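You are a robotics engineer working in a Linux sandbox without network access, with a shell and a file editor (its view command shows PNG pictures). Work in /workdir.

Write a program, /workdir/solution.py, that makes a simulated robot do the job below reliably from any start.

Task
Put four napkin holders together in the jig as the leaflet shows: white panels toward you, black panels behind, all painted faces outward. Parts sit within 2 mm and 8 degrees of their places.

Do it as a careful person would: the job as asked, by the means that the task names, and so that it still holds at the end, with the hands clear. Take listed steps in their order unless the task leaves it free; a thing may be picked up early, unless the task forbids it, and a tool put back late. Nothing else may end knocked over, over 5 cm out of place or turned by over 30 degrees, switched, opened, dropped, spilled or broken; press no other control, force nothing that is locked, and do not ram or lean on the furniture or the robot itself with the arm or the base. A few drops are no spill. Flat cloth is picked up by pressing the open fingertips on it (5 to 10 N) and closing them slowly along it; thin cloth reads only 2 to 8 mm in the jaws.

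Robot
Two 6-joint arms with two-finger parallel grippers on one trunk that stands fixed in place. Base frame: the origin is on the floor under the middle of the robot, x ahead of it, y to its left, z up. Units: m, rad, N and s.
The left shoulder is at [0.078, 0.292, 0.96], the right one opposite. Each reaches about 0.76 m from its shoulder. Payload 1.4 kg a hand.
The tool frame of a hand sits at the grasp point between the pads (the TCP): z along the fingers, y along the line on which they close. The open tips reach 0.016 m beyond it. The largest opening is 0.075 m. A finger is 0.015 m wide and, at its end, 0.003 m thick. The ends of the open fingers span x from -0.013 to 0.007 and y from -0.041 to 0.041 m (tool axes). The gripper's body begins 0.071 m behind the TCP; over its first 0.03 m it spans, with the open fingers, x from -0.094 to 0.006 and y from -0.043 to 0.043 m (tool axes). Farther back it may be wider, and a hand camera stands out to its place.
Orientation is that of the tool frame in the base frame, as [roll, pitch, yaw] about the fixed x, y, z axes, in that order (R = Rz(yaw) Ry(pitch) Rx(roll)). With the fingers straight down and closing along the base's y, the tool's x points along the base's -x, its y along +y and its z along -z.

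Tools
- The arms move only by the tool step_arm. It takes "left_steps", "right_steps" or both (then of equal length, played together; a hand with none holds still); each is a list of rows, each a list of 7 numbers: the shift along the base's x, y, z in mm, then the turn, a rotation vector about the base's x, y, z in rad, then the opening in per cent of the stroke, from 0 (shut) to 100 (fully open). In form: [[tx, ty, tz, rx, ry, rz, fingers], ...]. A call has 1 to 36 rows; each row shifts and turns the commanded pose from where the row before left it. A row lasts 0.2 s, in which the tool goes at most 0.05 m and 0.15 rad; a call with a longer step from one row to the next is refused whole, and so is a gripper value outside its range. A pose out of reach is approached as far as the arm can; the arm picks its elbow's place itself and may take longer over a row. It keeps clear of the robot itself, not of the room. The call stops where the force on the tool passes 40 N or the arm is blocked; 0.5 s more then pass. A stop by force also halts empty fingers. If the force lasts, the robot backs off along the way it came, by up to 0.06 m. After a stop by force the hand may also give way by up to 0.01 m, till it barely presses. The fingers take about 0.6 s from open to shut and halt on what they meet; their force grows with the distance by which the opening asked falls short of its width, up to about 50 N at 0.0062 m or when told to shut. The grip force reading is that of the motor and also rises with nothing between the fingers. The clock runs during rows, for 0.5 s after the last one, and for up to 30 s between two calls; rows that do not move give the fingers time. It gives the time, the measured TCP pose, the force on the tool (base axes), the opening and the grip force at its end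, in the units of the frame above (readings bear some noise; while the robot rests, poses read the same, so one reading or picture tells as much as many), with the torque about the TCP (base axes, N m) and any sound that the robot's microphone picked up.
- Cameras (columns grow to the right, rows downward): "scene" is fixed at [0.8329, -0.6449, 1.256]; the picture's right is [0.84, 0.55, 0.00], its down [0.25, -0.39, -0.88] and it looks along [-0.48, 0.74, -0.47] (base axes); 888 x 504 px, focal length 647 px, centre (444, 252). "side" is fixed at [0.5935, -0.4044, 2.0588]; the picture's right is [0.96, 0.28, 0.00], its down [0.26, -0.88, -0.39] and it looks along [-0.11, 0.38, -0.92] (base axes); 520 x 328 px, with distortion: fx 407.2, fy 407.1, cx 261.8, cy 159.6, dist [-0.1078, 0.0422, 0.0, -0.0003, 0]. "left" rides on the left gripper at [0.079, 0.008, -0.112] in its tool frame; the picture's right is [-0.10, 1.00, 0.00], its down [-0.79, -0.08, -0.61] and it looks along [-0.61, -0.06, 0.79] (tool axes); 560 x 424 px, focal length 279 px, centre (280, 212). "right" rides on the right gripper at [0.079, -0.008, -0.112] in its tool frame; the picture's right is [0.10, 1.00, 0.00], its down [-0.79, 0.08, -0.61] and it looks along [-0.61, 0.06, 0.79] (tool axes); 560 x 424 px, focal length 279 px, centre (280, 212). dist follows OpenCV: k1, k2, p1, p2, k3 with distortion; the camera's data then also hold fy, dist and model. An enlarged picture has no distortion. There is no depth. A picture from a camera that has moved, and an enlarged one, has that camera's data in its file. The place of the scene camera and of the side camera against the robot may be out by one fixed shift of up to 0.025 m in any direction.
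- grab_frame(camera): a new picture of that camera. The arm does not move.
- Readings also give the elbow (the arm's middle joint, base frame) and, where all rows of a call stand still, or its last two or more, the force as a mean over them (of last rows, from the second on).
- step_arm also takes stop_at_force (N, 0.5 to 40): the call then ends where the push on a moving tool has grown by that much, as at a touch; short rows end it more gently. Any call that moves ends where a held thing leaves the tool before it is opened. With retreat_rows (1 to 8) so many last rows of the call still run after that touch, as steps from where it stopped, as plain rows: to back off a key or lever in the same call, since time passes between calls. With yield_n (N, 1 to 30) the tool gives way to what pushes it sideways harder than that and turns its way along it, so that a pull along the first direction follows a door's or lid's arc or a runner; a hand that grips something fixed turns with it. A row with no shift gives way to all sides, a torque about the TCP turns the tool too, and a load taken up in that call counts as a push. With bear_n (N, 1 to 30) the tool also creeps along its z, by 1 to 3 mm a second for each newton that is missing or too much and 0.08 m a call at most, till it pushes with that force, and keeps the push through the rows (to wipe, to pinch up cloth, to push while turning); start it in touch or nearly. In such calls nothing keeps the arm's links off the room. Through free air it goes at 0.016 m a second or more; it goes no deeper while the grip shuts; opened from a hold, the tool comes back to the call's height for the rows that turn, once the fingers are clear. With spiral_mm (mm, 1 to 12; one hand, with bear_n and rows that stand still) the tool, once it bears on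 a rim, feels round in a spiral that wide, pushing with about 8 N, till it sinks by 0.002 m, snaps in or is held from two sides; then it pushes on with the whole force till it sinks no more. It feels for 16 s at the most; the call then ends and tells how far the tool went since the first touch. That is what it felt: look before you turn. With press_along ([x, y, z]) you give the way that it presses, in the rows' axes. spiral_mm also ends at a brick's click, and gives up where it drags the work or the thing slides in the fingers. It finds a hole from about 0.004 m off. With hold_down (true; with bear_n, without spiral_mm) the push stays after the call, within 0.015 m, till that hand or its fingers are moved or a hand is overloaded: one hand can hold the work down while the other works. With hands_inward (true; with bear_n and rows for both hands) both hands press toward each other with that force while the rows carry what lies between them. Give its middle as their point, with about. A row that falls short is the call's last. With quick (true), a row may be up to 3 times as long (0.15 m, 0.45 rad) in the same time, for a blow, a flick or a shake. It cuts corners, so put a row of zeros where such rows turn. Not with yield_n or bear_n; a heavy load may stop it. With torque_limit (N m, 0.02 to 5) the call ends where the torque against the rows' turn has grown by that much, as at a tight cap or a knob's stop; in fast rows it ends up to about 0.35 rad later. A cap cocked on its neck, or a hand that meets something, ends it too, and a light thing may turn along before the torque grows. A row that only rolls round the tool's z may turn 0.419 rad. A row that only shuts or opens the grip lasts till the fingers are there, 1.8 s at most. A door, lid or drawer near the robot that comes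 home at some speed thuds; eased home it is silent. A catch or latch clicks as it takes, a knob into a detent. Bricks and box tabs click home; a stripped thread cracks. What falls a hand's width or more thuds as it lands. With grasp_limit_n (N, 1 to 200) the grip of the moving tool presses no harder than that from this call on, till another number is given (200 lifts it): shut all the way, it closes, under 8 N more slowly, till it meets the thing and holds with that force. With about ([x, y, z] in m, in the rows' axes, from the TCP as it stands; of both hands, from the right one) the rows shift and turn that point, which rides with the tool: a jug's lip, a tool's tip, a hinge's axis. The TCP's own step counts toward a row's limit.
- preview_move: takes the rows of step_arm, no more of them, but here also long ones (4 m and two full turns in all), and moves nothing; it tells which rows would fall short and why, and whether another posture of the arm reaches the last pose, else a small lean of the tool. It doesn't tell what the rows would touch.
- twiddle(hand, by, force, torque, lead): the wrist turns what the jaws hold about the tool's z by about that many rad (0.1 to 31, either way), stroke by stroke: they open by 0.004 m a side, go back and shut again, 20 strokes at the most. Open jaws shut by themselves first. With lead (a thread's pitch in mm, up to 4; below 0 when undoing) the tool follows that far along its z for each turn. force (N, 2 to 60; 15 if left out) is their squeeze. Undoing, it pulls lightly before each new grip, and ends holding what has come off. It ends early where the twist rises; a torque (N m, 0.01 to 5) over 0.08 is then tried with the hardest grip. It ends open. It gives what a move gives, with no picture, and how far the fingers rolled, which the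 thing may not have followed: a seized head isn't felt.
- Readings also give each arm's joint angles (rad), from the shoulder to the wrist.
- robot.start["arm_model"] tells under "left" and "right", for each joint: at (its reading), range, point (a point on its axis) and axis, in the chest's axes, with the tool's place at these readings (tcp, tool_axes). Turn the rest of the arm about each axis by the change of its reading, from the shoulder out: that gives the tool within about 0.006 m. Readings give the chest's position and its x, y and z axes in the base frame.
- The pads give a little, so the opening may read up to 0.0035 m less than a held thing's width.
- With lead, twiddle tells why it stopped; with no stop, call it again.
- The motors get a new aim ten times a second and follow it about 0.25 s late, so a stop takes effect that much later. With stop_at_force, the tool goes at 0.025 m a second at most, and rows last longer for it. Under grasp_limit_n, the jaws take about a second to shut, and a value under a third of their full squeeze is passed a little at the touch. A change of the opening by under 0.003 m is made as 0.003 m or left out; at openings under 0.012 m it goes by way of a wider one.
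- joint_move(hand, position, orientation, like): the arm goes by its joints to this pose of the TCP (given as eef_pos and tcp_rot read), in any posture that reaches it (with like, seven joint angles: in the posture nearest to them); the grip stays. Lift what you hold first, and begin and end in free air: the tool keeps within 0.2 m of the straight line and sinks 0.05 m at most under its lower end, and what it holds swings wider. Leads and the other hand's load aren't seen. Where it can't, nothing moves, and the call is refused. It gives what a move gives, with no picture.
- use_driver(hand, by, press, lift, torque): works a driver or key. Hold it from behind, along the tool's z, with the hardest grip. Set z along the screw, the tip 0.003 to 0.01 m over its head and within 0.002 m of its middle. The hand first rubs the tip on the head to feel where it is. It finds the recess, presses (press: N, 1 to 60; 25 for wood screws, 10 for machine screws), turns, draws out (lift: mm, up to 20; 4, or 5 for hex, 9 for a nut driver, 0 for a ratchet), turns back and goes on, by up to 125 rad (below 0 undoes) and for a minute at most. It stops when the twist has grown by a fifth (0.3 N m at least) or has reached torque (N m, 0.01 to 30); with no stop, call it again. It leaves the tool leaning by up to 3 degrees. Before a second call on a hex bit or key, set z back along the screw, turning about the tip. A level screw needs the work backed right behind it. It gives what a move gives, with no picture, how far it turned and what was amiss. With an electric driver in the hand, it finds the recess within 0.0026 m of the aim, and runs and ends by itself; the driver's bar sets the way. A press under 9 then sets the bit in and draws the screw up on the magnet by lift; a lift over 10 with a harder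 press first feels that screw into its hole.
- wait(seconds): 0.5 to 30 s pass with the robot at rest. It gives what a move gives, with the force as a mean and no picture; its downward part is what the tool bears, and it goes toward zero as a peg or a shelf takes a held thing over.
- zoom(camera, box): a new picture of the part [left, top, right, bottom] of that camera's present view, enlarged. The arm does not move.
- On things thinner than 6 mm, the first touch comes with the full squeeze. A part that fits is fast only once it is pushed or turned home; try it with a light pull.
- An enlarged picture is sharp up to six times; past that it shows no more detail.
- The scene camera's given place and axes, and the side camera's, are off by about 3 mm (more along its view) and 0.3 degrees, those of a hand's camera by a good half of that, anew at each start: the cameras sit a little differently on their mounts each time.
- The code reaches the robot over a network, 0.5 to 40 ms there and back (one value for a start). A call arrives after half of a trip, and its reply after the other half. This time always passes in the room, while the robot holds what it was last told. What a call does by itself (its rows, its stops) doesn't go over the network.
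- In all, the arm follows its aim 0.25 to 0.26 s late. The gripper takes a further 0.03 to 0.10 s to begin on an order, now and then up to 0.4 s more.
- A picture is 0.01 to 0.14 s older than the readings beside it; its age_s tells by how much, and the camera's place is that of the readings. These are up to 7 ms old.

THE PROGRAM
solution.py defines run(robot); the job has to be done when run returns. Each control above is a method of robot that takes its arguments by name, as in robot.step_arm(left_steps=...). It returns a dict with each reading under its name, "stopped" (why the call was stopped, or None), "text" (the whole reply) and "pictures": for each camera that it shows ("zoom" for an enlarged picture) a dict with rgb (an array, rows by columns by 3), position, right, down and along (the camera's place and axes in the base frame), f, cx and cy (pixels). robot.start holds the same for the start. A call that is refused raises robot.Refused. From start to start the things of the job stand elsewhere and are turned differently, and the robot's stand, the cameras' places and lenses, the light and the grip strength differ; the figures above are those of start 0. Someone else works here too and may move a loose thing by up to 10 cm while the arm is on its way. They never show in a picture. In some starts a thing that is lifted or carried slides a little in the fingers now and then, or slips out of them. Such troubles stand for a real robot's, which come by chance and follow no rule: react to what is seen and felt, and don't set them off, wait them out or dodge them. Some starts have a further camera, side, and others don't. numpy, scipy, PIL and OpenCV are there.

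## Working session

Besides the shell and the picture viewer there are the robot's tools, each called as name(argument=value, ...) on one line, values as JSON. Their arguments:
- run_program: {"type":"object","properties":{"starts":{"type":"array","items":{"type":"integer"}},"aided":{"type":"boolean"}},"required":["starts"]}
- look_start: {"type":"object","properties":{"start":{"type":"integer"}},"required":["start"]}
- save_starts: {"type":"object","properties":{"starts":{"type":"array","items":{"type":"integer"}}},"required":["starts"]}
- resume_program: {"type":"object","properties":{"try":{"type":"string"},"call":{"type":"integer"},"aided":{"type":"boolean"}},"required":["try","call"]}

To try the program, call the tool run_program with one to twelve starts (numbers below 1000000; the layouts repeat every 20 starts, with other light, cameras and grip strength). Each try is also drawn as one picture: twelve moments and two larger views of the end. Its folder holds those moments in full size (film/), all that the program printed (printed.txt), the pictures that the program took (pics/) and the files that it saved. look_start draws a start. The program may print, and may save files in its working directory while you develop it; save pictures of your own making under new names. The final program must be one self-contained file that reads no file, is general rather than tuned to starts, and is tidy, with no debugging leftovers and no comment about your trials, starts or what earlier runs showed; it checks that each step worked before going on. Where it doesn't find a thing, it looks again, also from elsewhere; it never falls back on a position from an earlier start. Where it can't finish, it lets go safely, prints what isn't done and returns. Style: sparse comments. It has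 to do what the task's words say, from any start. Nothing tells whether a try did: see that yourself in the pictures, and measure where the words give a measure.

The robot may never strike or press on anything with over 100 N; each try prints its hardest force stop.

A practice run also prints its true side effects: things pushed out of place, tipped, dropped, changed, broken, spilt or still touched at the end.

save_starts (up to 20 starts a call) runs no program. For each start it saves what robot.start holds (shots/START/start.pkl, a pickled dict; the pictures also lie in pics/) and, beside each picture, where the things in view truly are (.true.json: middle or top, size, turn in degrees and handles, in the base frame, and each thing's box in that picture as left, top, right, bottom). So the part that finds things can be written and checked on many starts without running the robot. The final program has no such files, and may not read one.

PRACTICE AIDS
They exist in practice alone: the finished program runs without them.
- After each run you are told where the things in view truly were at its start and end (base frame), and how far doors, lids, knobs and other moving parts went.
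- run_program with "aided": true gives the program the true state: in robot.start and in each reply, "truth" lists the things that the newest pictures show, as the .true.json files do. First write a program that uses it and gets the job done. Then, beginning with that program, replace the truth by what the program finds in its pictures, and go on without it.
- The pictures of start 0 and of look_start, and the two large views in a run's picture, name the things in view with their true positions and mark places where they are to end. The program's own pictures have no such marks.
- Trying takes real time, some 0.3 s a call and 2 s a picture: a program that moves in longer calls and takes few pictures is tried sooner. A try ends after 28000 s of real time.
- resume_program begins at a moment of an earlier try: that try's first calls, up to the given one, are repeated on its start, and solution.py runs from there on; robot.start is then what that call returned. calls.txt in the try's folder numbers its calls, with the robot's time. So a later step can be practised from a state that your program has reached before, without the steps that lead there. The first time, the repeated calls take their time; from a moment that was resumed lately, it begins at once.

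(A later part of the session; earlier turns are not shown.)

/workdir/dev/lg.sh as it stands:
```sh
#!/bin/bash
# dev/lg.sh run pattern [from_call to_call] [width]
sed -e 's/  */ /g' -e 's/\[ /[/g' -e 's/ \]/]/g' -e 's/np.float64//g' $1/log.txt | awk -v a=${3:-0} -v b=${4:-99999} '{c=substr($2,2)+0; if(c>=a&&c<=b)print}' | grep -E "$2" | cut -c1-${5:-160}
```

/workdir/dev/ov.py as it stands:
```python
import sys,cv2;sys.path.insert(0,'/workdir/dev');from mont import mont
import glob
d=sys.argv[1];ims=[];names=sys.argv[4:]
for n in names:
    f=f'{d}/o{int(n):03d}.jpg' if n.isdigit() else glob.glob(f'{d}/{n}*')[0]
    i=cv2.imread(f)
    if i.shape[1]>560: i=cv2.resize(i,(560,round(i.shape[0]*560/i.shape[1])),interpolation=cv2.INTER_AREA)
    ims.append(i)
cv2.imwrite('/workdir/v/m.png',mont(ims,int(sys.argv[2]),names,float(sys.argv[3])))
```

run_program(starts=[530,531,532,533,534,535,536,537,538,539])

```text
start 530: the program ran to its end; ended at 1419 s after 816 calls; force stops 0; side effects: none; picture: runs/067_start530/film.png
truly, at the start (base frame, m): white panel middle [0.257, 0.158, 0.783], turned -45.0 degrees; white panel middle [0.291, 0.192, 0.783], turned -45.0 degrees; white panel middle [0.325, 0.226, 0.783], turned -45.0 degrees; white panel middle [0.358, 0.26, 0.783], turned -45.0 degrees; white base middle [0.491, 0.171, 0.756], turned 164.0 degrees; white base middle [0.389, 0.126, 0.759], turned 146.0 degrees; black panel middle [0.582, -0.168, 0.783], turned -45.0 degrees; black panel middle [0.616, -0.134, 0.783], turned -45.0 degrees; black panel middle [0.649, -0.1, 0.783], turned -45.0 degrees; black panel middle [0.683, -0.066, 0.783], turned -45.0 degrees; white base middle [0.517, -0.22, 0.743], turned 57.0 degrees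; white base middle [0.644, -0.276, 0.75], turned 159.0 degrees; leaflet middle [0.651, 0.318, 0.873], turned -39.0 degrees
truly, at the end (base frame, m): white panel middle [0.444, 0.11, 0.789], turned -45.0 degrees; white panel middle [0.534, 0.019, 0.789], turned -46.0 degrees; white panel middle [0.378, 0.044, 0.789], turned -45.0 degrees; white panel middle [0.469, -0.047, 0.789], turned -45.0 degrees; white base middle [0.458, 0.124, 0.755], turned 135.0 degrees; white base middle [0.393, 0.058, 0.755], turned 135.0 degrees; black panel middle [0.497, -0.018, 0.789], turned 135.0 degrees; black panel middle [0.407, 0.073, 0.789], turned 135.0 degrees; black panel middle [0.562, 0.048, 0.789], turned 134.0 degrees; black panel middle [0.472, 0.138, 0.789], turned 135.0 degrees; white base middle [0.483, -0.032, 0.755], turned -45.0 degrees; white base middle [0.548, 0.034, 0.755], turned 134.0 degrees; leaflet middle [0.651, 0.318, 0.873], turned -39.0 degrees
DONE
cpu 149 setbacks: []

start 531: the program ran to its end; ended at 1462 s after 818 calls; force stops 0; side effects: none; picture: runs/067_start531/film.png
truly, at the start (base frame, m): white panel middle [0.257, 0.158, 0.783], turned -45.0 degrees; white panel middle [0.291, 0.192, 0.783], turned -45.0 degrees; white panel middle [0.324, 0.226, 0.783], turned -45.0 degrees; white panel middle [0.358, 0.26, 0.783], turned -45.0 degrees; white base middle [0.506, 0.185, 0.743], turned 138.0 degrees; white base middle [0.316, 0.363, 0.752], turned -131.0 degrees; black panel middle [0.582, -0.168, 0.783], turned -45.0 degrees; black panel middle [0.616, -0.134, 0.783], turned -45.0 degrees; black panel middle [0.65, -0.1, 0.783], turned -45.0 degrees; black panel middle [0.683, -0.066, 0.783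], turned -45.0 degrees; white base middle [0.78, -0.207, 0.754], turned -141.0 degrees; white base middle [0.497, -0.1, 0.759], turned -140.0 degrees; leaflet middle [0.64, 0.308, 0.873], turned -49.0 degrees
truly, at the end (base frame, m): white panel middle [0.443, 0.109, 0.789], turned -45.0 degrees; white panel middle [0.535, 0.019, 0.789], turned -45.0 degrees; white panel middle [0.378, 0.045, 0.789], turned -45.0 degrees; white panel middle [0.468, -0.046, 0.789], turned -45.0 degrees; white base middle [0.549, 0.033, 0.755], turned 135.0 degrees; white base middle [0.457, 0.123, 0.755], turned 135.0 degrees; black panel middle [0.497, -0.017, 0.789], turned 135.0 degrees; black panel middle [0.407, 0.073, 0.789], turned 135.0 degrees; black panel middle [0.563, 0.048, 0.789], turned 135.0 degrees; black panel middle [0.472, 0.138, 0.789], turned 135.0 degrees; white base middle [0.482, -0.032, 0.755], turned -45.0 degrees; white base middle [0.392, 0.059, 0.755], turned -45.0 degrees; leaflet middle [0.64, 0.308, 0.873], turned -49.0 degrees
DONE
cpu 147 setbacks: []

start 532: the program ran to its end; ended at 1420 s after 804 calls; force stops 0; side effects: none; picture: runs/067_start532/film.png
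truly, at the start (base frame, m): white panel middle [0.257, 0.158, 0.783], turned -45.0 degrees; white panel middle [0.291, 0.192, 0.783], turned -45.0 degrees; white panel middle [0.324, 0.226, 0.783], turned -45.0 degrees; white panel middle [0.358, 0.26, 0.783], turned -45.0 degrees; white base middle [0.281, 0.016, 0.743], turned -67.0 degrees; white base middle [0.237, 0.344, 0.758], turned -46.0 degrees; black panel middle [0.582, -0.168, 0.783], turned -45.0 degrees; black panel middle [0.616, -0.134, 0.783], turned -45.0 degrees; black panel middle [0.65, -0.1, 0.783], turned -45.0 degrees; black panel middle [0.683, -0.066, 0.783], turned -45.0 degrees; white base middle [0.756, -0.298, 0.752], turned -47.0 degrees; white base middle [0.455, -0.18, 0.743], turned 121.0 degrees; leaflet middle [0.703, 0.261, 0.873], turned -57.0 degrees
truly, at the end (base frame, m): white panel middle [0.443, 0.109, 0.789], turned -45.0 degrees; white panel middle [0.534, 0.02, 0.789], turned -45.0 degrees; white panel middle [0.379, 0.045, 0.789], turned -45.0 degrees; white panel middle [0.469, -0.046, 0.789], turned -45.0 degrees; white base middle [0.393, 0.059, 0.755], turned -45.0 degrees; white base middle [0.457, 0.123, 0.755], turned -45.0 degrees; black panel middle [0.498, -0.018, 0.789], turned 135.0 degrees; black panel middle [0.407, 0.074, 0.789], turned 135.0 degrees; black panel middle [0.563, 0.048, 0.789], turned 135.0 degrees; black panel middle [0.472, 0.137, 0.789], turned 135.0 degrees; white base middle [0.548, 0.034, 0.755], turned -45.0 degrees; white base middle [0.483, -0.032, 0.755], turned -45.0 degrees
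DONE
cpu 147 setbacks: []

start 533: the program ran to its end; ended at 1333 s after 721 calls; force stops 0; side effects: none; picture: runs/067_start533/film.png
truly, at the start (base frame, m): white panel middle [0.221, 0.264, 0.783], turned -45.0 degrees; white panel middle [0.255, 0.298, 0.783], turned -45.0 degrees; white panel middle [0.289, 0.332, 0.783], turned -45.0 degrees; white panel middle [0.323, 0.366, 0.783], turned -45.0 degrees; white base middle [0.43, 0.305, 0.756], turned 40.0 degrees; white base middle [0.262, 0.498, 0.744], turned 41.0 degrees; black panel middle [0.546, -0.062, 0.783], turned -45.0 degrees; black panel middle [0.58, -0.028, 0.783], turned -45.0 degrees; black panel middle [0.614, 0.006, 0.783], turned -45.0 degrees; black panel middle [0.648, 0.04, 0.783], turned -45.0 degrees; white base middle [0.61, -0.199, 0.745], turned 18.0 degrees; white base middle [0.47, 0.056, 0.759], turned 125.0 degrees; leaflet middle [0.606, 0.424, 0.873], turned -35.0 degrees
truly, at the end (base frame, m): white panel middle [0.408, 0.216, 0.789], turned -45.0 degrees; white panel middle [0.497, 0.125, 0.789], turned -45.0 degrees; white panel middle [0.343, 0.151, 0.789], turned -45.0 degrees; white panel middle [0.433, 0.061, 0.789], turned -45.0 degrees; white base middle [0.422, 0.23, 0.755], turned -45.0 degrees; white base middle [0.357, 0.165, 0.755], turned -45.0 degrees; black panel middle [0.462, 0.089, 0.789], turned 135.0 degrees; black panel middle [0.371, 0.18, 0.789], turned 135.0 degrees; black panel middle [0.527, 0.154, 0.789], turned 135.0 degrees; black panel middle [0.436, 0.245, 0.789], turned 135.0 degrees; white base middle [0.512, 0.14, 0.755], turned -45.0 degrees; white base middle [0.447, 0.075, 0.755], turned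 135.0 degrees; leaflet middle [0.606, 0.424, 0.873], turned -35.0 degrees
DONE
cpu 130 setbacks: ['c134 a base part is no longer where it was']

start 534: the program ran to its end; ended at 1405 s after 792 calls; force stops 0; side effects: none; picture: runs/067_start534/film.png
truly, at the start (base frame, m): white panel middle [0.221, 0.264, 0.783], turned -45.0 degrees; white panel middle [0.255, 0.298, 0.783], turned -45.0 degrees; white panel middle [0.289, 0.332, 0.783], turned -45.0 degrees; white panel middle [0.323, 0.366, 0.783], turned -45.0 degrees; white base middle [0.353, 0.161, 0.759], turned -22.0 degrees; white base middle [0.271, 0.511, 0.743], turned -131.0 degrees; black panel middle [0.546, -0.062, 0.783], turned -45.0 degrees; black panel middle [0.58, -0.028, 0.783], turned -45.0 degrees; black panel middle [0.614, 0.006, 0.783], turned -45.0 degrees; black panel middle [0.648, 0.04, 0.783], turned -45.0 degrees; white base middle [0.753, -0.19, 0.743], turned 41.0 degrees; white base middle [0.491, 0.072, 0.759], turned -131.0 degrees; leaflet middle [0.697, 0.302, 0.873], turned -60.0 degrees
truly, at the end (base frame, m): white panel middle [0.408, 0.215, 0.789], turned -45.0 degrees; white panel middle [0.499, 0.125, 0.789], turned -45.0 degrees; white panel middle [0.343, 0.15, 0.789], turned -45.0 degrees; white panel middle [0.433, 0.06, 0.789], turned -45.0 degrees; white base middle [0.357, 0.164, 0.755], turned -45.0 degrees; white base middle [0.448, 0.074, 0.755], turned 135.0 degrees; black panel middle [0.462, 0.088, 0.789], turned 135.0 degrees; black panel middle [0.372, 0.178, 0.789], turned 135.0 degrees; black panel middle [0.527, 0.153, 0.789], turned 135.0 degrees; black panel middle [0.437, 0.244, 0.789], turned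 135.0 degrees; white base middle [0.513, 0.139, 0.755], turned -45.0 degrees; white base middle [0.422, 0.23, 0.755], turned 135.0 degrees
DONE
cpu 147 setbacks: []

start 535: the program ran to its end; ended at 1410 s after 804 calls; force stops 0; side effects: none; picture: runs/067_start535/film.png
truly, at the start (base frame, m): white panel middle [0.257, 0.158, 0.783], turned -45.0 degrees; white panel middle [0.291, 0.192, 0.783], turned -45.0 degrees; white panel middle [0.325, 0.226, 0.783], turned -45.0 degrees; white panel middle [0.358, 0.26, 0.783], turned -45.0 degrees; white base middle [0.333, 0.041, 0.757], turned 53.0 degrees; white base middle [0.471, 0.117, 0.759], turned -95.0 degrees; black panel middle [0.582, -0.168, 0.783], turned -45.0 degrees; black panel middle [0.616, -0.134, 0.783], turned -45.0 degrees; black panel middle [0.649, -0.1, 0.783], turned -45.0 degrees; black panel middle [0.683, -0.066, 0.783], turned -45.0 degrees; white base middle [0.708, -0.321, 0.755], turned -68.0 degrees; white base middle [0.545, -0.247, 0.743], turned -162.0 degrees; leaflet middle [0.714, 0.203, 0.873], turned -62.0 degrees
truly, at the end (base frame, m): white panel middle [0.444, 0.109, 0.789], turned -45.0 degrees; white panel middle [0.535, 0.019, 0.789], turned -45.0 degrees; white panel middle [0.378, 0.044, 0.789], turned -45.0 degrees; white panel middle [0.469, -0.047, 0.789], turned -45.0 degrees; white base middle [0.392, 0.058, 0.755], turned 135.0 degrees; white base middle [0.458, 0.124, 0.755], turned -45.0 degrees; black panel middle [0.499, -0.017, 0.789], turned 135.0 degrees; black panel middle [0.407, 0.072, 0.789], turned 135.0 degrees; black panel middle [0.563, 0.047, 0.789], turned 135.0 degrees; black panel middle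 [0.473, 0.138, 0.789], turned 135.0 degrees; white base middle [0.549, 0.033, 0.755], turned -45.0 degrees; white base middle [0.484, -0.032, 0.755], turned 135.0 degrees
DONE
cpu 153 setbacks: []

start 536: the program ran to its end; ended at 1297 s after 685 calls; force stops 0; side effects: none; picture: runs/067_start536/film.png
truly, at the start (base frame, m): white panel middle [0.257, 0.229, 0.783], turned -45.0 degrees; white panel middle [0.291, 0.262, 0.783], turned -45.0 degrees; white panel middle [0.324, 0.296, 0.783], turned -45.0 degrees; white panel middle [0.358, 0.33, 0.783], turned -45.0 degrees; white base middle [0.363, 0.199, 0.759], turned -135.0 degrees; white base middle [0.344, 0.421, 0.743], turned -57.0 degrees; black panel middle [0.582, -0.097, 0.783], turned -45.0 degrees; black panel middle [0.616, -0.063, 0.783], turned -45.0 degrees; black panel middle [0.649, -0.029, 0.783], turned -45.0 degrees; black panel middle [0.683, 0.005, 0.783], turned -45.0 degrees; white base middle [0.411, -0.051, 0.743], turned -117.0 degrees; white base middle [0.477, 0.06, 0.759], turned -166.0 degrees; leaflet middle [0.683, 0.326, 0.873], turned -44.0 degrees
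truly, at the end (base frame, m): white panel middle [0.444, 0.181, 0.789], turned -45.0 degrees; white panel middle [0.534, 0.09, 0.789], turned -45.0 degrees; white panel middle [0.378, 0.115, 0.789], turned -45.0 degrees; white panel middle [0.469, 0.025, 0.789], turned -45.0 degrees; white base middle [0.548, 0.104, 0.755], turned 135.0 degrees; white base middle [0.457, 0.195, 0.755], turned 135.0 degrees; black panel middle [0.498, 0.053, 0.789], turned 134.0 degrees; black panel middle [0.407, 0.144, 0.789], turned 135.0 degrees; black panel middle [0.563, 0.119, 0.789], turned 135.0 degrees; black panel middle [0.472, 0.21, 0.789], turned 135.0 degrees; white base middle [0.392, 0.129, 0.755], turned -45.0 degrees; white base middle [0.483, 0.039, 0.755], turned 135.0 degrees
DONE
cpu 128 setbacks: ['c76 a base part is no longer where it was', 'c662 the back right white panel seems to have left its place']

start 537: the program ran to its end; ended at 1400 s after 790 calls; force stops 0; side effects: none; picture: runs/067_start537/film.png
truly, at the start (base frame, m): white panel middle [0.221, 0.264, 0.783], turned -45.0 degrees; white panel middle [0.255, 0.298, 0.783], turned -45.0 degrees; white panel middle [0.289, 0.332, 0.783], turned -45.0 degrees; white panel middle [0.323, 0.366, 0.783], turned -45.0 degrees; white base middle [0.239, 0.13, 0.743], turned 40.0 degrees; white base middle [0.322, 0.462, 0.743], turned 145.0 degrees; black panel middle [0.546, -0.062, 0.783], turned -45.0 degrees; black panel middle [0.58, -0.028, 0.783], turned -45.0 degrees; black panel middle [0.614, 0.006, 0.783], turned -45.0 degrees; black panel middle [0.648, 0.04, 0.783], turned -45.0 degrees; white base middle [0.525, -0.134, 0.743], turned 107.0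 degrees; white base middle [0.723, -0.132, 0.756], turned 61.0 degrees; leaflet middle [0.702, 0.256, 0.873], turned -39.0 degrees
truly, at the end (base frame, m): white panel middle [0.409, 0.216, 0.789], turned -45.0 degrees; white panel middle [0.498, 0.125, 0.789], turned -45.0 degrees; white panel middle [0.343, 0.15, 0.789], turned -44.0 degrees; white panel middle [0.434, 0.06, 0.789], turned -45.0 degrees; white base middle [0.512, 0.139, 0.755], turned -45.0 degrees; white base middle [0.357, 0.165, 0.755], turned 136.0 degrees; black panel middle [0.462, 0.088, 0.789], turned 135.0 degrees; black panel middle [0.372, 0.179, 0.789], turned 136.0 degrees; black panel middle [0.527, 0.154, 0.789], turned 135.0 degrees; black panel middle [0.437, 0.245, 0.789], turned 135.0 degrees; white base middle [0.423, 0.23, 0.755], turned -45.0 degrees; white base middle [0.448, 0.073, 0.755], turned -45.0 degrees
DONE
cpu 137 setbacks: ['c223 a base part is no longer where it was']

start 538: the program ran to its end; ended at 1058 s after 625 calls; force stops 0; side effects: none; picture: runs/067_start538/film.png
truly, at the start (base frame, m): white panel middle [0.393, -0.07, 0.783], turned -90.0 degrees; white panel middle [0.441, -0.07, 0.783], turned -90.0 degrees; white panel middle [0.489, -0.07, 0.783], turned -90.0 degrees; white panel middle [0.537, -0.07, 0.783], turned -90.0 degrees; white base middle [0.419, 0.075, 0.758], turned -88.0 degrees; white base middle [0.623, -0.012, 0.743], turned -46.0 degrees; black panel middle [0.392, -0.53, 0.783], turned -90.0 degrees; black panel middle [0.44, -0.53, 0.783], turned -90.0 degrees; black panel middle [0.488, -0.53, 0.783], turned -90.0 degrees; black panel middle [0.536, -0.53, 0.783], turned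 -90.0 degrees; white base middle [0.394, -0.76, 0.751], turned -106.0 degrees; white base middle [0.499, -0.385, 0.759], turned 121.0 degrees
truly, at the end (base frame, m): white panel middle [0.491, -0.235, 0.789], turned -91.0 degrees; white panel middle [0.491, -0.364, 0.789], turned -90.0 degrees; white panel middle [0.398, -0.237, 0.789], turned -90.0 degrees; white panel middle [0.399, -0.364, 0.789], turned -90.0 degrees; white base middle [0.511, -0.364, 0.755], turned 90.0 degrees; white base middle [0.418, -0.236, 0.755], turned -90.0 degrees; black panel middle [0.439, -0.363, 0.789], turned 90.0 degrees; black panel middle [0.439, -0.236, 0.789], turned 90.0 degrees; black panel middle [0.531, -0.365, 0.789], turned 90.0 degrees; black panel middle [0.532, -0.236, 0.789], turned 89.0 degrees; white base middle [0.511, -0.236, 0.755], turned 89.0 degrees; white base middle [0.419, -0.364, 0.755], turned 90.0 degrees
DONE
cpu 109 setbacks: []

start 539: the program ran to its end; ended at 363 s after 192 calls; force stops 0; side effects: none; picture: runs/067_start539/film.png
truly, at the start (base frame, m): white panel middle [0.257, 0.158, 0.783], turned -45.0 degrees; white panel middle [0.291, 0.192, 0.783], turned -45.0 degrees; white panel middle [0.324, 0.226, 0.783], turned -45.0 degrees; white panel middle [0.358, 0.26, 0.783], turned -45.0 degrees; white base middle [0.436, 0.117, 0.759], turned -99.0 degrees; white base middle [0.237, 0.344, 0.758], turned -46.0 degrees; black panel middle [0.582, -0.168, 0.783], turned -45.0 degrees; black panel middle [0.616, -0.134, 0.783], turned -45.0 degrees; black panel middle [0.65, -0.1, 0.783], turned -45.0 degrees; black panel middle [0.683, -0.066, 0.783], turned -45.0 degrees; white base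 middle [0.495, -0.075, 0.759], turned 173.0 degrees; white base middle [0.804, -0.26, 0.751], turned 69.0 degrees; leaflet middle [0.582, 0.251, 0.873], turned -37.0 degrees
truly, at the end (base frame, m): white panel middle [0.257, 0.158, 0.783], turned -45.0 degrees; white panel middle [0.291, 0.192, 0.783], turned -45.0 degrees; white panel middle [0.324, 0.226, 0.783], turned -45.0 degrees; white panel middle [0.358, 0.26, 0.783], turned -45.0 degrees; white base middle [0.393, 0.059, 0.755], turned -45.0 degrees; white base middle [0.458, 0.124, 0.755], turned -45.0 degrees; black panel middle [0.582, -0.168, 0.783], turned -45.0 degrees; black panel middle [0.616, -0.134, 0.783], turned -45.0 degrees; black panel middle [0.65, -0.1, 0.783], turned -45.0 degrees; black panel middle [0.683, -0.066, 0.783], turned -45.0 degrees; white base middle [0.483, -0.032, 0.755], turned 135.0 degrees; white base middle [0.87, -0.328, 0.743], turned 78.0 degrees; leaflet middle [0.582, 0.251, 0.873], turned -37.0 degrees
GAVE UP a base part lies out of reach
cpu 59 setbacks: ['c159 a base part is no longer where it was', 'c163 a base part lies out of reach', 'c166 a base part lies out of reach', 'c170 a base part lies out of reach', 'c174 a base part lies out of reach', 'c177 a base part lies out of reach', 'c182 a base part lies out of reach', 'c185 a base part lies out of reach', 'c189 a base part lies out of reach']
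```

```bash
cd /workdir && dev/lg.sh runs/067_start539 "CHOOSE|DRAG|STROKE|SETBACK|STOP|PICK|LOOK|INSERT" | tail -50 | cut -c1-260
```

```text
 124.5 c59 LOOK err [-0.22 0.52 0.12 0.15 -0.04 0.07]
 130.1 c63 CHOOSE base [102.58 -67.74 23.23 3.46 1.83 37.59] [(-179.3), (40.8), (-59.1)] ('right', array([-5.34, 0. , 12.49, 0. , 160.5 , 0.]), array([0.71]))
 130.1 c63 PICK right base 
 157.3 c81 INSERT right base
 163.0 c85 LOOK err [0.22 1.14 44.14 -0.07 -0.09 -0.15]
 164.6 c87 LOOK err [0.05 0.35 15.28 -0.17 -0.17 -0.18]
 165.8 c89 LOOK err [2.27 0.98 9.57 6.66 -3.01 -0.09]
 167.0 c91 LOOK err [2.36 1.57 11.72 6.85 -3.55 -0.19]
 168.2 c93 LOOK err [2.45 2.68 10.93 6.96 -3.55 -0.24]
 169.5 c95 LOOK err [2.41 2.25 8.12 7.16 -3.6 -0.19]
 175.0 c97 LOOK err [0.32 -0.46 0.37 0.6 0.03 0.02]
 180.4 c101 CHOOSE base [-375.35 45.94 22.14 -1.55 1.46 -1.39] [(40.0), (-59.1)] ('left', array([-4. , 0. , 11.3, 0. , 180. , 0.]), array([0.87]))
 180.4 c101 PICK left base 
 207.9 c117 INSERT left base
 217.7 c121 LOOK err [0.41 0.1 45.92 -0.09 -0.23 -0.1]
 219.5 c123 LOOK err [-0.31 -0.25 15.81 -0.11 -0.1 -0.05]
 220.8 c125 LOOK err [2.48 -2.1 12.68 -6.36 -2.73 -0.02]
 222.3 c127 LOOK err [3.36 -2.42 7.04 -6.92 -3.65 0.22]
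 227.8 c129 LOOK err [-0.06 0.5 0.22 -0.31 -0.05 -0.04]
 233.0 c133 CHOOSE base [452.75 18.65 13.5 11.33 7.4 113.76] [(40.1)] None
 233.0 c133 DRAG base
 233.0 c133 STROKE right draw [443.88 -22.4 28.7 -112.33 46.21 5.51] [8.34 -47.27 0.] to [459.7 -20.74 6.95 2.4 3.68 113.73]
 282.6 c154 CHOOSE base [454.51 18.7 13.3 10.94 7.49 112.49] [(41.2)] None
 282.6 c154 DRAG base
 282.6 c154 STROKE right draw [450.62 -24.27 28.82 -127.2 28.64 -20.52] [6.25 -35.45 0.] to [459.38 -8.87 6.95 2.43 3.64 112.48]
 298.9 c159 SETBACK a base part is no longer where it was
 302.7 c163 CHOOSE base [548.25 17.95 5.62 -0.01 -0.06 123.31] [(49.3)] None
 302.7 c163 DRAG base
 302.7 c163 SETBACK a base part lies out of reach
 307.5 c166 CHOOSE base [546.55 18.14 5.56 -0.01 -0.02 123.43] [(53.7)] None
 307.5 c166 DRAG base
 307.5 c166 SETBACK a base part lies out of reach
 312.7 c170 CHOOSE base [547.66 17.93 5.55 -0. -0.03 123.25] [(61.5)] None
 312.7 c170 DRAG base
 312.7 c170 SETBACK a base part lies out of reach
 318.1 c174 CHOOSE base [547.09 18.03 5.57 0. -0.03 123.35] [(81.2)] None
 318.1 c174 DRAG base
 318.1 c174 SETBACK a base part lies out of reach
 323.1 c177 CHOOSE base [545.33 17.62 5.43 -0.02 -0.03 123.24] [(122.3)] None
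 323.1 c177 DRAG base
 323.1 c177 SETBACK a base part lies out of reach
 336.7 c182 CHOOSE base [546.44 18.23 5.6 -0.01 0. 123.11] [(68.7)] None
 336.7 c182 DRAG base
 336.7 c182 SETBACK a base part lies out of reach
 341.8 c185 CHOOSE base [546.54 17.86 5.35 0.02 0.03 123.16] [(125.3)] None
 341.8 c185 DRAG base
 341.8 c185 SETBACK a base part lies out of reach
 347.4 c189 CHOOSE base [547.07 17.73 5.53 -0.01 0.02 123.24] [(51.7)] None
 347.4 c189 DRAG base
 347.4 c189 SETBACK a base part lies out of reach
```

View /workdir/runs/067_start539/film.png

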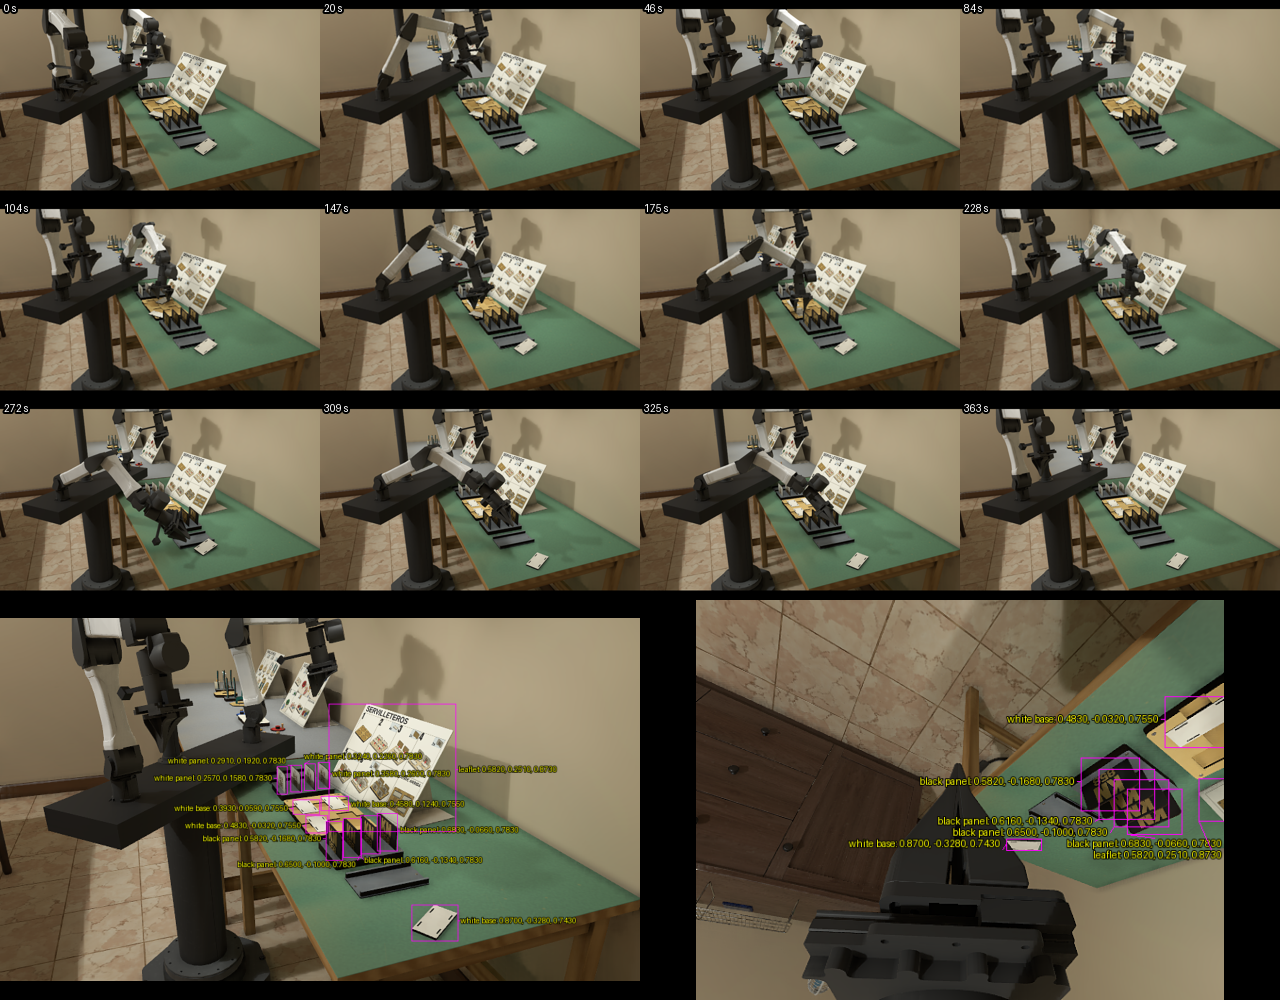

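```bash
cd /workdir && awk '$1+0>=233 && $1+0<=303' runs/067_start539/log.txt | grep -vE " (fit|cam) " | cut -c1-230 | head -70
```

```text
 233.0 c133    FINAL err [-0.11  0.52  0.26  0.02 -0.12  0.08]
 233.0 c133 CHOOSE base [452.75  18.65  13.5   11.33   7.4  113.76] [np.float64(40.1)] None
 233.0 c133 CHECKPOINT
 233.0 c133 DRAG base
 233.0 c133    STROKE right draw [ 443.88  -22.4    28.7  -112.33   46.21    5.51] [  8.34 -47.27   0.  ] to [459.7  -20.74   6.95   2.4    3.68 113.73]
 244.6 c134   l 34 cmd [-307.4   50.4  232.     7.8  -10.    66.8] got [-307.3   46.7  232.4    8.6  -10.9   67. ] F [1. 2. 0.] open 58.7 e1.50/1.74 
 246.3 c135   r 3 cmd [0. 0. 0. 0. 0. 0.] got [ 0.6 -1.1 -0.1 -0.1  0.1  0.1] F [ 1. -0.  1.] open 0.0 e1.50/1.74 
 259.4 c137   r 60 cmd [ 288.8  415.2 -238.9   17.8  -60.7   92.6] got [ 283.4  421.6 -243.3    8.1  -56.9   94.7] F [ 4.  3. -1.] open 0.0 e0.60/0.84 
 261.5 c140   r 3 cmd [ -0.9   1.1 -30.5   0.2  -0.4  -0.1] got [ -1.7   1.7 -30.9   0.2  -0.3  -0. ] F [-1. -1.  1.] open 0.0 e0.59/0.83 {'stop_at_force': 28}
 262.5 c142   r 1 cmd [ 0.4 -1.8  0.  -0.1 -0.1 -0.1] got [ 0.2 -2.  -2.4 -0.2  0.1 -0. ] F [ 2.  1. -1.] open 0.0 e0.60/0.84 {'stop_at_force': 28}
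 263.4 c144   r 1 cmd [ 1.5 -1.2  3.3 -0.  -0.1 -0.1] got [ 1.6 -0.8  4.   0.1 -0.2 -0.1] F [ 4.  4. -2.] open 0.0 e0.60/0.84 {'stop_at_force': 28}
 264.4 c146   r 1 cmd [ 1.3 -1.2  0.1 -0.1 -0.  -0.1] got [ 0.8 -0.7  0.  -0.2 -0.2  0. ] F [-0.  0. -1.] open 0.0 e0.60/0.84 {'stop_at_force': 28}
 270.1 c148   r 25 cmd [ -3.7 -52.4   3.    0.   -0.1  -0. ] got [ -2.3 -52.4   0.9  -0.2  -0.   -0.1] F [ 1.  2. -1.] open 0.0 e0.97/1.21 {'stop_at_force': 28}
 271.4 c149   r 3 cmd [0. 0. 0. 0. 0. 0.] got [-0.1  0.1 -0.2  0.  -0.  -0. ] F [ 1. -0. -1.] open 23.9 e0.97/1.21 
 272.3 c150   r 2 cmd [-0.  -0.  29.9  0.  -0.  -0. ] got [-0.5 -0.6 31.2  0.  -0.1  0.1] F [ 2.  2. -1.] open 23.9 e0.99/1.24 
 282.6 c153   r 45 cmd [ -21.3   20.7   49.    43.8  141.8 -127.2] got [ -22.7   20.6   48.2  -56.2 -116.3  103. ] F [ 3.  2. -0.] open 23.9 e0.72/0.95 
 282.6 c154 CHOOSE base [454.51  18.7   13.3   10.94   7.49 112.49] [np.float64(41.2)] None
 282.6 c154 CHECKPOINT
 282.6 c154 DRAG base
 282.6 c154    STROKE right draw [ 450.62  -24.27   28.82 -127.2    28.64  -20.52] [  6.25 -35.45   0.  ] to [459.38  -8.87   6.95   2.43   3.64 112.48]
 288.1 c155   r 3 cmd [0. 0. 0. 0. 0. 0.] got [ 0.3  0.4  0.6  0.  -0.  -0. ] F [1. 1. 0.] open 0.0 e0.71/0.95 
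 292.2 c156   r 18 cmd [-29.5  30.1  10.5 -19.2 -56.1  54.4] got [-28.4  27.9  11.3 -21.1 -54.   55.2] F [-5. -5.  0.] open 0.0 e0.58/0.81 
 298.9 c157   r 31 cmd [ 62.6   0.5 -67.7 -56.5 -99.   81.2] got [ 62.8   1.2 -65.3 -56.2 -96.1  84.9] F [ 3.  3. -1.] open 0.0 e0.56/0.80 
 298.9 c159 SETBACK a base part is no longer where it was
 301.8 c161   r 8 cmd [ 17.5 -26.3  61.1   3.5   4.9 -12.9] got [ 16.7 -26.7  58.1   3.5   4.7 -12.6] F [-6. -5.  0.] open 0.0 e0.54/0.78 
 302.7 c162   r 2 cmd [ 0.8  0.1  3.3  0.1 -0.1 -0.4] got [ 0.7  0.5  4.4  0.3 -0.2 -0.4] F [-4. -5.  0.] open 0.0 e0.53/0.77 
 302.7 c163 CHOOSE base [548.25  17.95   5.62  -0.01  -0.06 123.31] [np.float64(49.3)] None
 302.7 c163 CHECKPOINT
 302.7 c163 DRAG base
 302.7 c163 SETBACK a base part lies out of reach
```

```bash
cd /workdir && sed -n 150,162p runs/067_start539/calls.txt | cut -c1-200; ls runs/067_start539 | grep -E "^o" | tail -22 | tr '\n' ' '; grep -E " (fit|cam) " runs/067_start539/log.txt | awk '$1+0>=270 && $1+0<=300' | cut -c1-170 | head -40
```

```text
150 272.3 s step_arm
151 272.3 s grab_frame
152 280.3 s step_arm
153 282.6 s step_arm
154 282.6 s grab_frame
155 288.1 s step_arm
156 292.2 s step_arm
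157 298.9 s step_arm
158 298.9 s grab_frame
159 299.1 s zoom
160 299.3 s grab_frame
161 301.8 s step_arm
162 302.7 s step_arm
o206.jpg o207.jpg o208.jpg o209.jpg o210.jpg o211.jpg o212.jpg o213.jpg o214.jpg o215.jpg o216.jpg o217.jpg o218.jpg o219.jpg o220.jpg o221.jpg o222.jpg o223.jpg o224.jpg o225.jpg o226.jpg o227.jpg  272.3 c151   cam s151 0.77 79 [-4.23  3.49 -2.78 -0.05 -0.08  0.36] o180
 282.6 c154   cam r154 0.88 95 [-1.41  1.22  0.06  0.15  0.44  0.16] o181
 282.6 c154   fit base ['r154'] 0.90 97 moved [ 1.13 -0.75  2.15 -0.19 11.27  2.72] at [454.13  18.25  14.15  10.77   7.82 112.31] o182
 282.6 c154   fit base ['r154'] 0.90 96 moved [ 0.28 -0.04 -0.37  0.32 -0.04  0.07] at [454.41  18.21  13.79  10.94   7.49 112.42] o183
 282.6 c154   fit base ['r154'] 0.92 98 moved [-0.19  0.3   0.01  0.   -0.01  0.07] at [454.51  18.7   13.3   10.94   7.49 112.49] o184
 298.9 c158   cam r158 0.84 53 [ 0.16  0.02  1.64  0.02 -0.24 -0.06] o185
 298.9 c159   fit base ['r159z'] 0.00 0 moved [ 0.  0.  0.  0. -0. -0.] at [454.51  18.7   13.3   10.94   7.49 112.49] o186
 298.9 c159   fit base ['r159z'] 0.00 0 moved [ 0.  0.  0. -0. -0.  0.] at [454.51  18.7   13.3   10.94   7.49 112.49] o187
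 298.9 c160   cam s160 1.00 108 [-8.43 -0.95 -4.45  0.02 -0.1   0.05] o188
```

```bash
cd /workdir && python3 dev/ov.py runs/067_start539 3 0.75 180 181 184 185 186 188; ls runs/067_start539/film
```

```text
00_0s.png
01_20s.png
02_46s.png
03_84s.png
04_104s.png
05_147s.png
06_175s.png
07_228s.png
08_272s.png
09_309s.png
10_325s.png
11_363s.png
```

View /workdir/v/m.png

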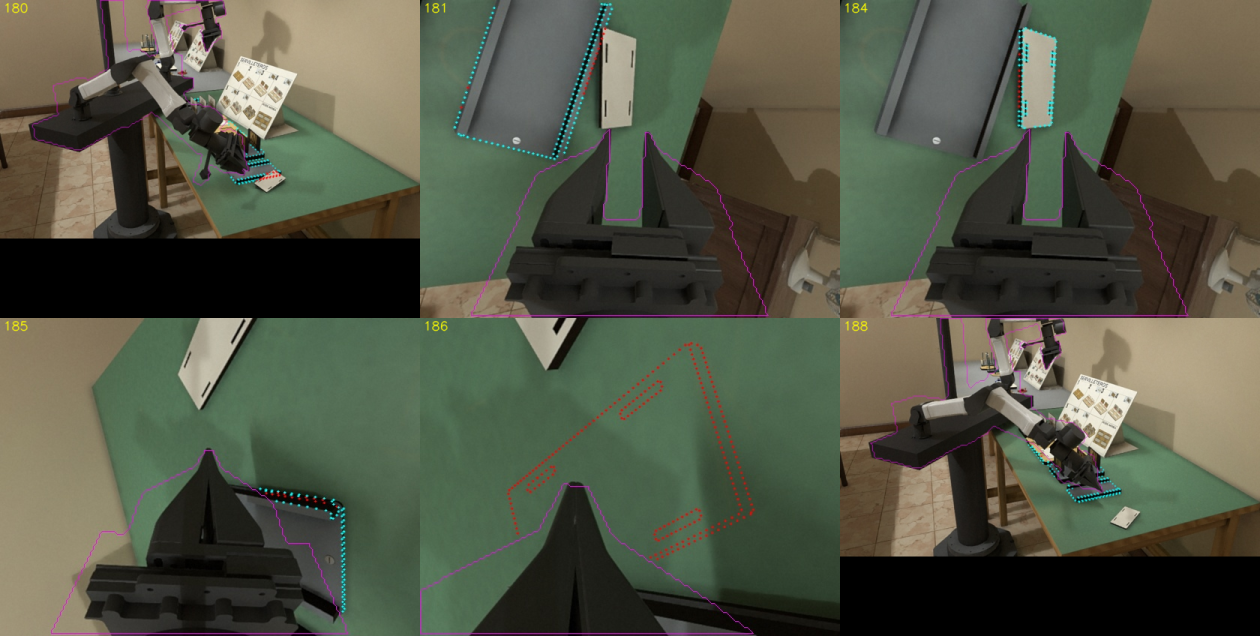

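```bash
cd /workdir && cat dev/mock.py; ls dev
```

```text
"""Kinematic dry run of the whole job from true layouts."""
exec(open('dev/lib.py').read())
import traceback, collections
V=os.environ.get('V'); LEANP=float(os.environ.get('LEANP',0))
def log(*a):
    if V and a[0] in('CHOOSE','HOLD','SETBACK'): print('   ',*a)
    if a[0]=='SETBACK': EV.append('!'+str(a[1])[:40])
class Robot:
    class Refused(Exception): pass
    def wait(s,seconds): return s.step_arm()
    def __init__(s,start):
        s.start=Fake(start).start; s.hold={}; s.t=0
        s.T={h:pose(s.start[h+'_eef_pos'],Rotation.from_euler('xyz',s.start[h+'_tcp_rot']).as_rotvec()) for h in('left','right')}; s.o={'left':.075,'right':.075}
    def step_arm(s,**k):
        for h in s.T:
            for r in k.get(h+'_steps',[]):
                assert norm(r[:3])<=50 and norm(r[3:6])<=.15,r
                s.T[h]=nudged(s.T[h],np.r_[np.array(r[:3])*MM,r[3:6]]); s.o[h]=r[6]*.00075; s.t+=.2
        s.t+=.5; out={'stopped':None}
        for h in s.T: out.update({h+'_eef_pos':s.T[h][:3,3],h+'_tcp_rot':Rotation.from_matrix(s.T[h][:3,:3]).as_euler('xyz'),h+'_opening':max(s.o[h],s.hold.get(h,0))})
        return out
class Dummy: placed=True; T=shift(z=1.0)
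Arm.locate=lambda s,b=None:Dummy(); Arm.shoot=lambda s,b=None:Dummy()
def refit(self,part,views,priors,others=()):
    if part not in [a.load for a in self.arms]:
        for p in JOB.places:
            if p.kind==part.kind and not p.part:
                for T in p.variants():
                    if amiss(T,part.T)<.008: part.T=T
        if part.seat and part.kind!='base' and random.uniform()<LEANP: part.T=nudged(part.seat.T,np.r_[0,0,0,.08,0,0])
    return True
Cell.refit=refit; Cell.ground=lambda *a:None; Cell.forget=lambda *a:None
_clasp=Job.clasp
def clasp(self,arm,part,width): self.cell.robot.hold[arm.side]=width-.001; _clasp(self,arm,part,width)
Job.clasp=clasp
def wrap(n,f):
    def g(self,*a):
        if len(EV)>90: raise RuntimeError('loop')
        if V and n=='drag': print('   drag',six(a[0].T).round())
        EV.append(n[0]+(a[0].side[0].upper() if hasattr(a[0],'side') else '')); 
        for arm in self.cell.arms:
            if not arm.load: self.cell.robot.hold[arm.side]=0
        return f(self,*a)
    setattr(Job,n,g)
for n in('pick','insert','hand_over','lay_down','drag','right'): wrap(n,getattr(Job,n))
def setup(start,seed):
    global JOB,EV,random
    random=np.random.default_rng(seed); EV=[]
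    w=pickle.load(open(f'tmp/lay_{start}.pkl','rb'))
    JOB=job=Job(Robot(start)); cell=job.cell; cell.rig=Rig(w['station'],False)
    for arm in cell.arms: cell.rig.state[arm.block][:9]=random.normal(size=9)*np.r_[.8,.6,.6,2.8,1.6,2.2,.3,.3,.3]*DEG+np.r_[[0]*6,.2,.5,.6]*DEG
    if seed>=20: cell.rig.state[:2]=random.normal(size=2)*.007
    cell.leaflet=Body(leaflet_solids(),w['leaflet']); cell.parts+=[Part('base',T) for T in w['bases']]
    return job
if __name__=='__main__':
  for a in sys.argv[1:]:
    job=setup(int(a)%20,int(a)); t=time.time(); r='ok'
    try: job.work()
    except Setback as e: r='GAVE UP'
    except Exception: traceback.print_exc(); r='CRASH'
    print(a,r,'%.0fs sim %.0f'%(time.time()-t,job.cell.robot.t),' '.join(EV).replace('iL','iL|').replace('iR','iR|').replace('| ','|')[:330],flush=True)
D.json
ba.py
build.sh
cal.pkl
debug.py
ed.py
ex_base.py
glide.py
kcal.py
kin0.py
lay.py
lg.sh
lib.py
main_b.py
main_d.py
main_h.py
main_p.py
main_survey.py
main_t.py
main_x.py
mklay.py
mkworld.py
mock.py
mockall.sh
model0.py
mont.py
old
ov.py
rect.py
score.py
t1.py
t2.py
t_acc.py
t_bases.py
t_black.py
t_black2.py
t_cap.py
t_coax.py
t_coax2.py
t_col.py
t_collect.py
t_dims.py
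t_dims2.py
t_drag.py
t_drop.py
t_edge.py
t_end.py
t_err.py
t_face.py
t_far.py
t_fin.py
t_glide.py
t_gone.py
t_grip.py
t_guard.py
t_guard2.py
t_gyr.py
t_hint.py
t_lay2.py
t_lean.py
t_lying.py
t_meet.py
t_near.py
t_near2.py
t_near3.py
t_near4.py
t_near5.py
t_near6.py
t_noview.py
t_nv2.py
t_nv3.py
t_plan.py
t_prev.py
t_prev2.py
t_prev3.py
t_prev4.py
t_prev5.py
t_push.py
t_q.py
t_rand.py
t_reach.py
t_reg.py
t_rim2.py
t_rimstat.py
t_route.py
t_rum.py
t_rum2.py
t_rum3.py
t_rum4.py
t_rum5.py
t_self.py
t_setter.py
t_short.py
t_side.py
t_srch.py
t_states.py
t_station.py
t_stats.py
t_stretch.py
t_strokes.py
t_swivel.py
t_table.py
t_top.py
t_tray.py
t_try.py
t_verify.py
t_view.py
tips.py
wrap.py
```

```bash
cd /workdir && cat dev/t_rand.py; echo ----; cat dev/lib.py; echo ----; cat dev/mklay.py; nproc
```

```text
"""Bases-only dry run with one base put down at random near where such bases have lain."""
import sys
args=sys.argv[1:]; sys.argv=sys.argv[:1]; __name__='x'
exec(open('dev/mock.py').read())
LAY=[pickle.load(open(f'tmp/lay_{s}.pkl','rb')) for s in range(20)]
def reach(w,B):
    p=(w['station']@B)[:2,3]; return min(norm(p-[.078,y]) for y in(.292,-.292))
R=np.array([reach(w,B) for w in LAY for B in w['bases']])
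if not args: print(np.sort(R)[-14:].round(3)); sys.exit()
def rest(cell,x,y,yaw):
    p=Part('base',shift(x,y,.0055)@rot('z',yaw)); g=carry(p.top,p.underside); g[:,2]=relief(g,cell.scene())
    if g[:,2].max()>.02: return
    pl=ConvexHull(np.vstack([g,[x,y,-1]])-[x,y,0]).equations; pl=pl[pl[:,2]>.1]
    *n,o=pl[np.argmax(pl[:,3]/pl[:,2])]
    if n[2]<.9: return
    return nudged(shift(x,y)@rot('z',yaw),np.r_[0,0,(.0055-o)/n[2],np.cross([0,0,1],n)])
for seed in range(int(args[0]),int(args[1])):
    rng=np.random.default_rng(seed); s=seed%20; job=setup(s,seed); cell=job.cell
    k=rng.integers(4); old=cell.parts.pop(8+k)
    while True:
        same=[B for w in LAY for B in w['bases'] if B[0,3]*old.T[0,3]>0]
        x,y=same[rng.integers(len(same))][:2,3]+rng.normal(size=2)*.025
        T=rest(cell,x,y,rng.uniform(-3.14,3.14))
        if T is None or reach(LAY[s],T)>R.max()+.005 or y<-.175 or abs(x)>.48: continue
        p=Part('base',T); pts=carry(T,p.underside)
        if clearance((pts*[1,1,0]+[0,0,.03])[None],0,cell.scene()[1:])[0]<.012: continue
        if min(clearance((pts*[1,1,0]+[0,0,o.T[2,3]])[None],0,[o])[0] if 0 else norm(pts[:,None,:2]-carry(o.T,o.underside)[:,:2],axis=2).min() for o in cell.loose('base'))<.012: continue
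        break
    cell.parts.append(p); job.steps=job.steps[:1]; Job.inspect=lambda s:True; t=time.time(); r='ok'
    d='L%d (%.0f,%.0f y%.0f t%.0f) r%.2f'%(s,x*1e3,y*1e3,math.degrees(math.atan2(T[1,0],T[0,0])),math.degrees(math.acos(min(1,T[2,2]))),reach(LAY[s],T))
    try: job.work()
    except Setback as e: r='GAVEUP'
    except Exception as e: r='CRASH '+repr(e)
    print(seed,r,'%.0fs'%(time.time()-t),d,' '.join(EV)[:200],flush=True)
----
import glob, json, pickle, sys, time, os
for f in sorted(glob.glob('/workdir/parts/*.py')): exec(open(f).read())
from PIL import Image
np.set_printoptions(precision=2, suppress=True, linewidth=170)
U = np.repeat([1000, 1 / DEG], 3)
def six(T): return gap(np.eye(4), T) * U
def picture(path):
    p = json.load(open(path[:-4] + '.json')); p['rgb'] = np.array(Image.open(path).convert('RGB')); return p
class Fake:
    def __init__(s, start): s.start = pickle.load(open(f'/workdir/shots/{start}/start.pkl', 'rb'))
class Loader(pickle.Unpickler):
    def persistent_load(self, k): return None if k == "robot" else globals()[k]
def _noview(d):
    v = View.__new__(View); v.__dict__.update(d); v.covers = []; v.rgb = np.zeros((v.size[1], v.size[0], 3), np.float32); return v
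def checkpoint(path): return Loader(open(path, 'rb')).load()[0]
def replay(cell, arm, path, locate=True):
    v = View(picture(path)); q = inverse(inv(arm.root) @ v.stated @ inv(inv(arm.reading0) @ arm.lens.stated)); cell.rig.moved(arm, q - arm.q); arm.q = q
    cell.shoot = lambda *a: v; cell.sync()
    return arm.locate() if locate else arm.place_view(v)
def prepare(cell, start):
    s = Fake(start % 20).start
    for arm in cell.arms: arm.reading0 = pose(s[arm.side + '_eef_pos'], Rotation.from_euler('xyz', s[arm.side + '_tcp_rot']).as_rotvec())
@functools.cache
def pic_index(run):
    fs = sorted(glob.glob(f'{run}/pics/*.json')); fs = [f for f in fs if 'true' not in f]
    js = [json.load(open(f)) for f in fs]
    return fs, np.array([[*j['position'], *j['along'], *j['right'], j['f'] / 1e3, j['cx'] / 1e3, j['cy'] / 1e3] for j in js])
def load_fit(run, n):
    views, covers, body, T, scene, prior, share, count = Loader(open(f'{run}/f{n:04d}.pkl', 'rb')).load()
    fs, keys = pic_index(run)
    for v, c in zip(views, covers):
        v.covers = c; d = abs(keys - np.r_[v.stated[:3, 3], v.stated[:3, 2], v.stated[:3, 0], v.f / 1e3, (v.centre + .5) / 1e3]).max(1)
        if d.min() < 3e-4: v.file = fs[d.argmin()]; v.rgb = View(picture(v.file[:-5] + '.png')).rgb
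        else: print('no picture', v.name, d.min())
    return views, body, T, scene, prior, share, count
def wire(view, bodies, scene):
    im = np.clip(view.rgb[..., ::-1], 0, 255).astype(np.uint8).copy()
    for b, col in zip(bodies, [(0, 255, 255), (0, 0, 255), (255, 255, 0), (255, 0, 255)] * 9):
        p, _ = outline(view, b, 4)
        if len(p):
            for x in view.project(p[view.shows(p, scene, .4 * MM)])[0]: cv2.circle(im, tuple(np.rint(x * 16).astype(int)), 12, col, -1, cv2.LINE_AA, 4)
    return im
def pics_by_call(run):
    import re
    names = sorted({n for n in re.findall(r"\b([lrs]\d+z?)\b", open(f'{run}/log.txt').read())}, key=lambda n: int(n.strip('lrsz')))
    fs = [f for f in sorted(glob.glob(f'{run}/pics/*.png'), key=lambda f: int(os.path.basename(f).split('_')[0])) if not os.path.basename(f).startswith('000')]
    eye = json.load(open(glob.glob(f'{run}/pics/*_scene.json')[0]))['position']
    names = [n for n in names if n[0] != 's']; fs = [f for f in fs if norm(np.subtract(json.load(open(f[:-4] + '.json'))['position'], eye)) > .01]
    assert len(names) == len(fs), (len(names), len(fs))
    return dict(zip(names, fs))
def prepare(cell, start):
    s = Fake(start % 20).start
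    for arm in cell.arms: arm.nominal = inv(pose(s[arm.side + '_eef_pos'], Rotation.from_euler('xyz', s[arm.side + '_tcp_rot']).as_rotvec())) @ View(s['pictures'][arm.side]).stated
def replay(cell, arm, path, locate=True):
    v = View(picture(path)); q = inverse(inv(arm.root) @ v.stated @ inv(arm.nominal)); cell.rig.moved(arm, q - arm.q); arm.q = q
    cell.shoot = lambda *a: v; cell.sync()
    return arm.locate() if locate else arm.place_view(v)
def draw(view, targets, scene, spacing=5):
    im = np.clip(view.rgb[..., ::-1], 0, 255).astype(np.uint8).copy(); im = cv2.resize(im, None, fx=3, fy=3, interpolation=cv2.INTER_CUBIC)
    e = Edges(view, targets, scene, 3, spacing)
    if len(e.points):
        for p, a, b in zip(e.pixels, *e.peaks()):
            cv2.circle(im, tuple(np.rint((p * 3 + 1) * 16).astype(int)), 32, (255, 255, 0) if b > .3 and abs(a) < 1 else (255, 0, 0) if b > .3 else (0, 0, 255), -1, cv2.LINE_AA, 4)
    return im
def crop(im, view, body, size=480):
    c = view.project(carry(body.T, body.corners).mean(0))[0] * 3; x, y = np.clip(c - size / 2, 0, np.array(im.shape[1::-1]) - size).astype(int)
    return im[y:y + size, x:x + size]
def renew(cell):
    for b in cell.parts: b.solids = SHAPES[b.kind]
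    cell.station.solids = station_solids()
----
exec(open('dev/lib.py').read())
sys.path.insert(0,'dev')
from lay import layout
for s in range(20):
    w=pickle.load(open(f'tmp/w_start{s}/world.pkl','rb')); S=w['station']
    T=layout(s)[0]; lf=[t for t in T if 'leaflet' in t['name'] or 'instr' in t['name']]
    L=w['leaflet']
    if lf:
        t=lf[0]; p=carry(inv(S),t['centre']); yaw=(t['yaw']*DEG-math.atan2(S[1,0],S[0,0])+math.pi/2)%math.pi-math.pi/2
        L2=shift(p[0],p[1])@rot('z',yaw)@shift(y=-.0965)
    else: L2=L
    bases=[X for k,X in w['parts'] if k=='base']
    print(s,len(bases),six(L)[[0,1,5]].round(),six(L2)[[0,1,5]].round(),[tuple(six(b)[[0,1,2,5]].round().astype(int).tolist()) for b in bases])
    pickle.dump(dict(station=S,leaflet=L2,bases=bases),open(f'tmp/lay_{s}.pkl','wb'))
2
```

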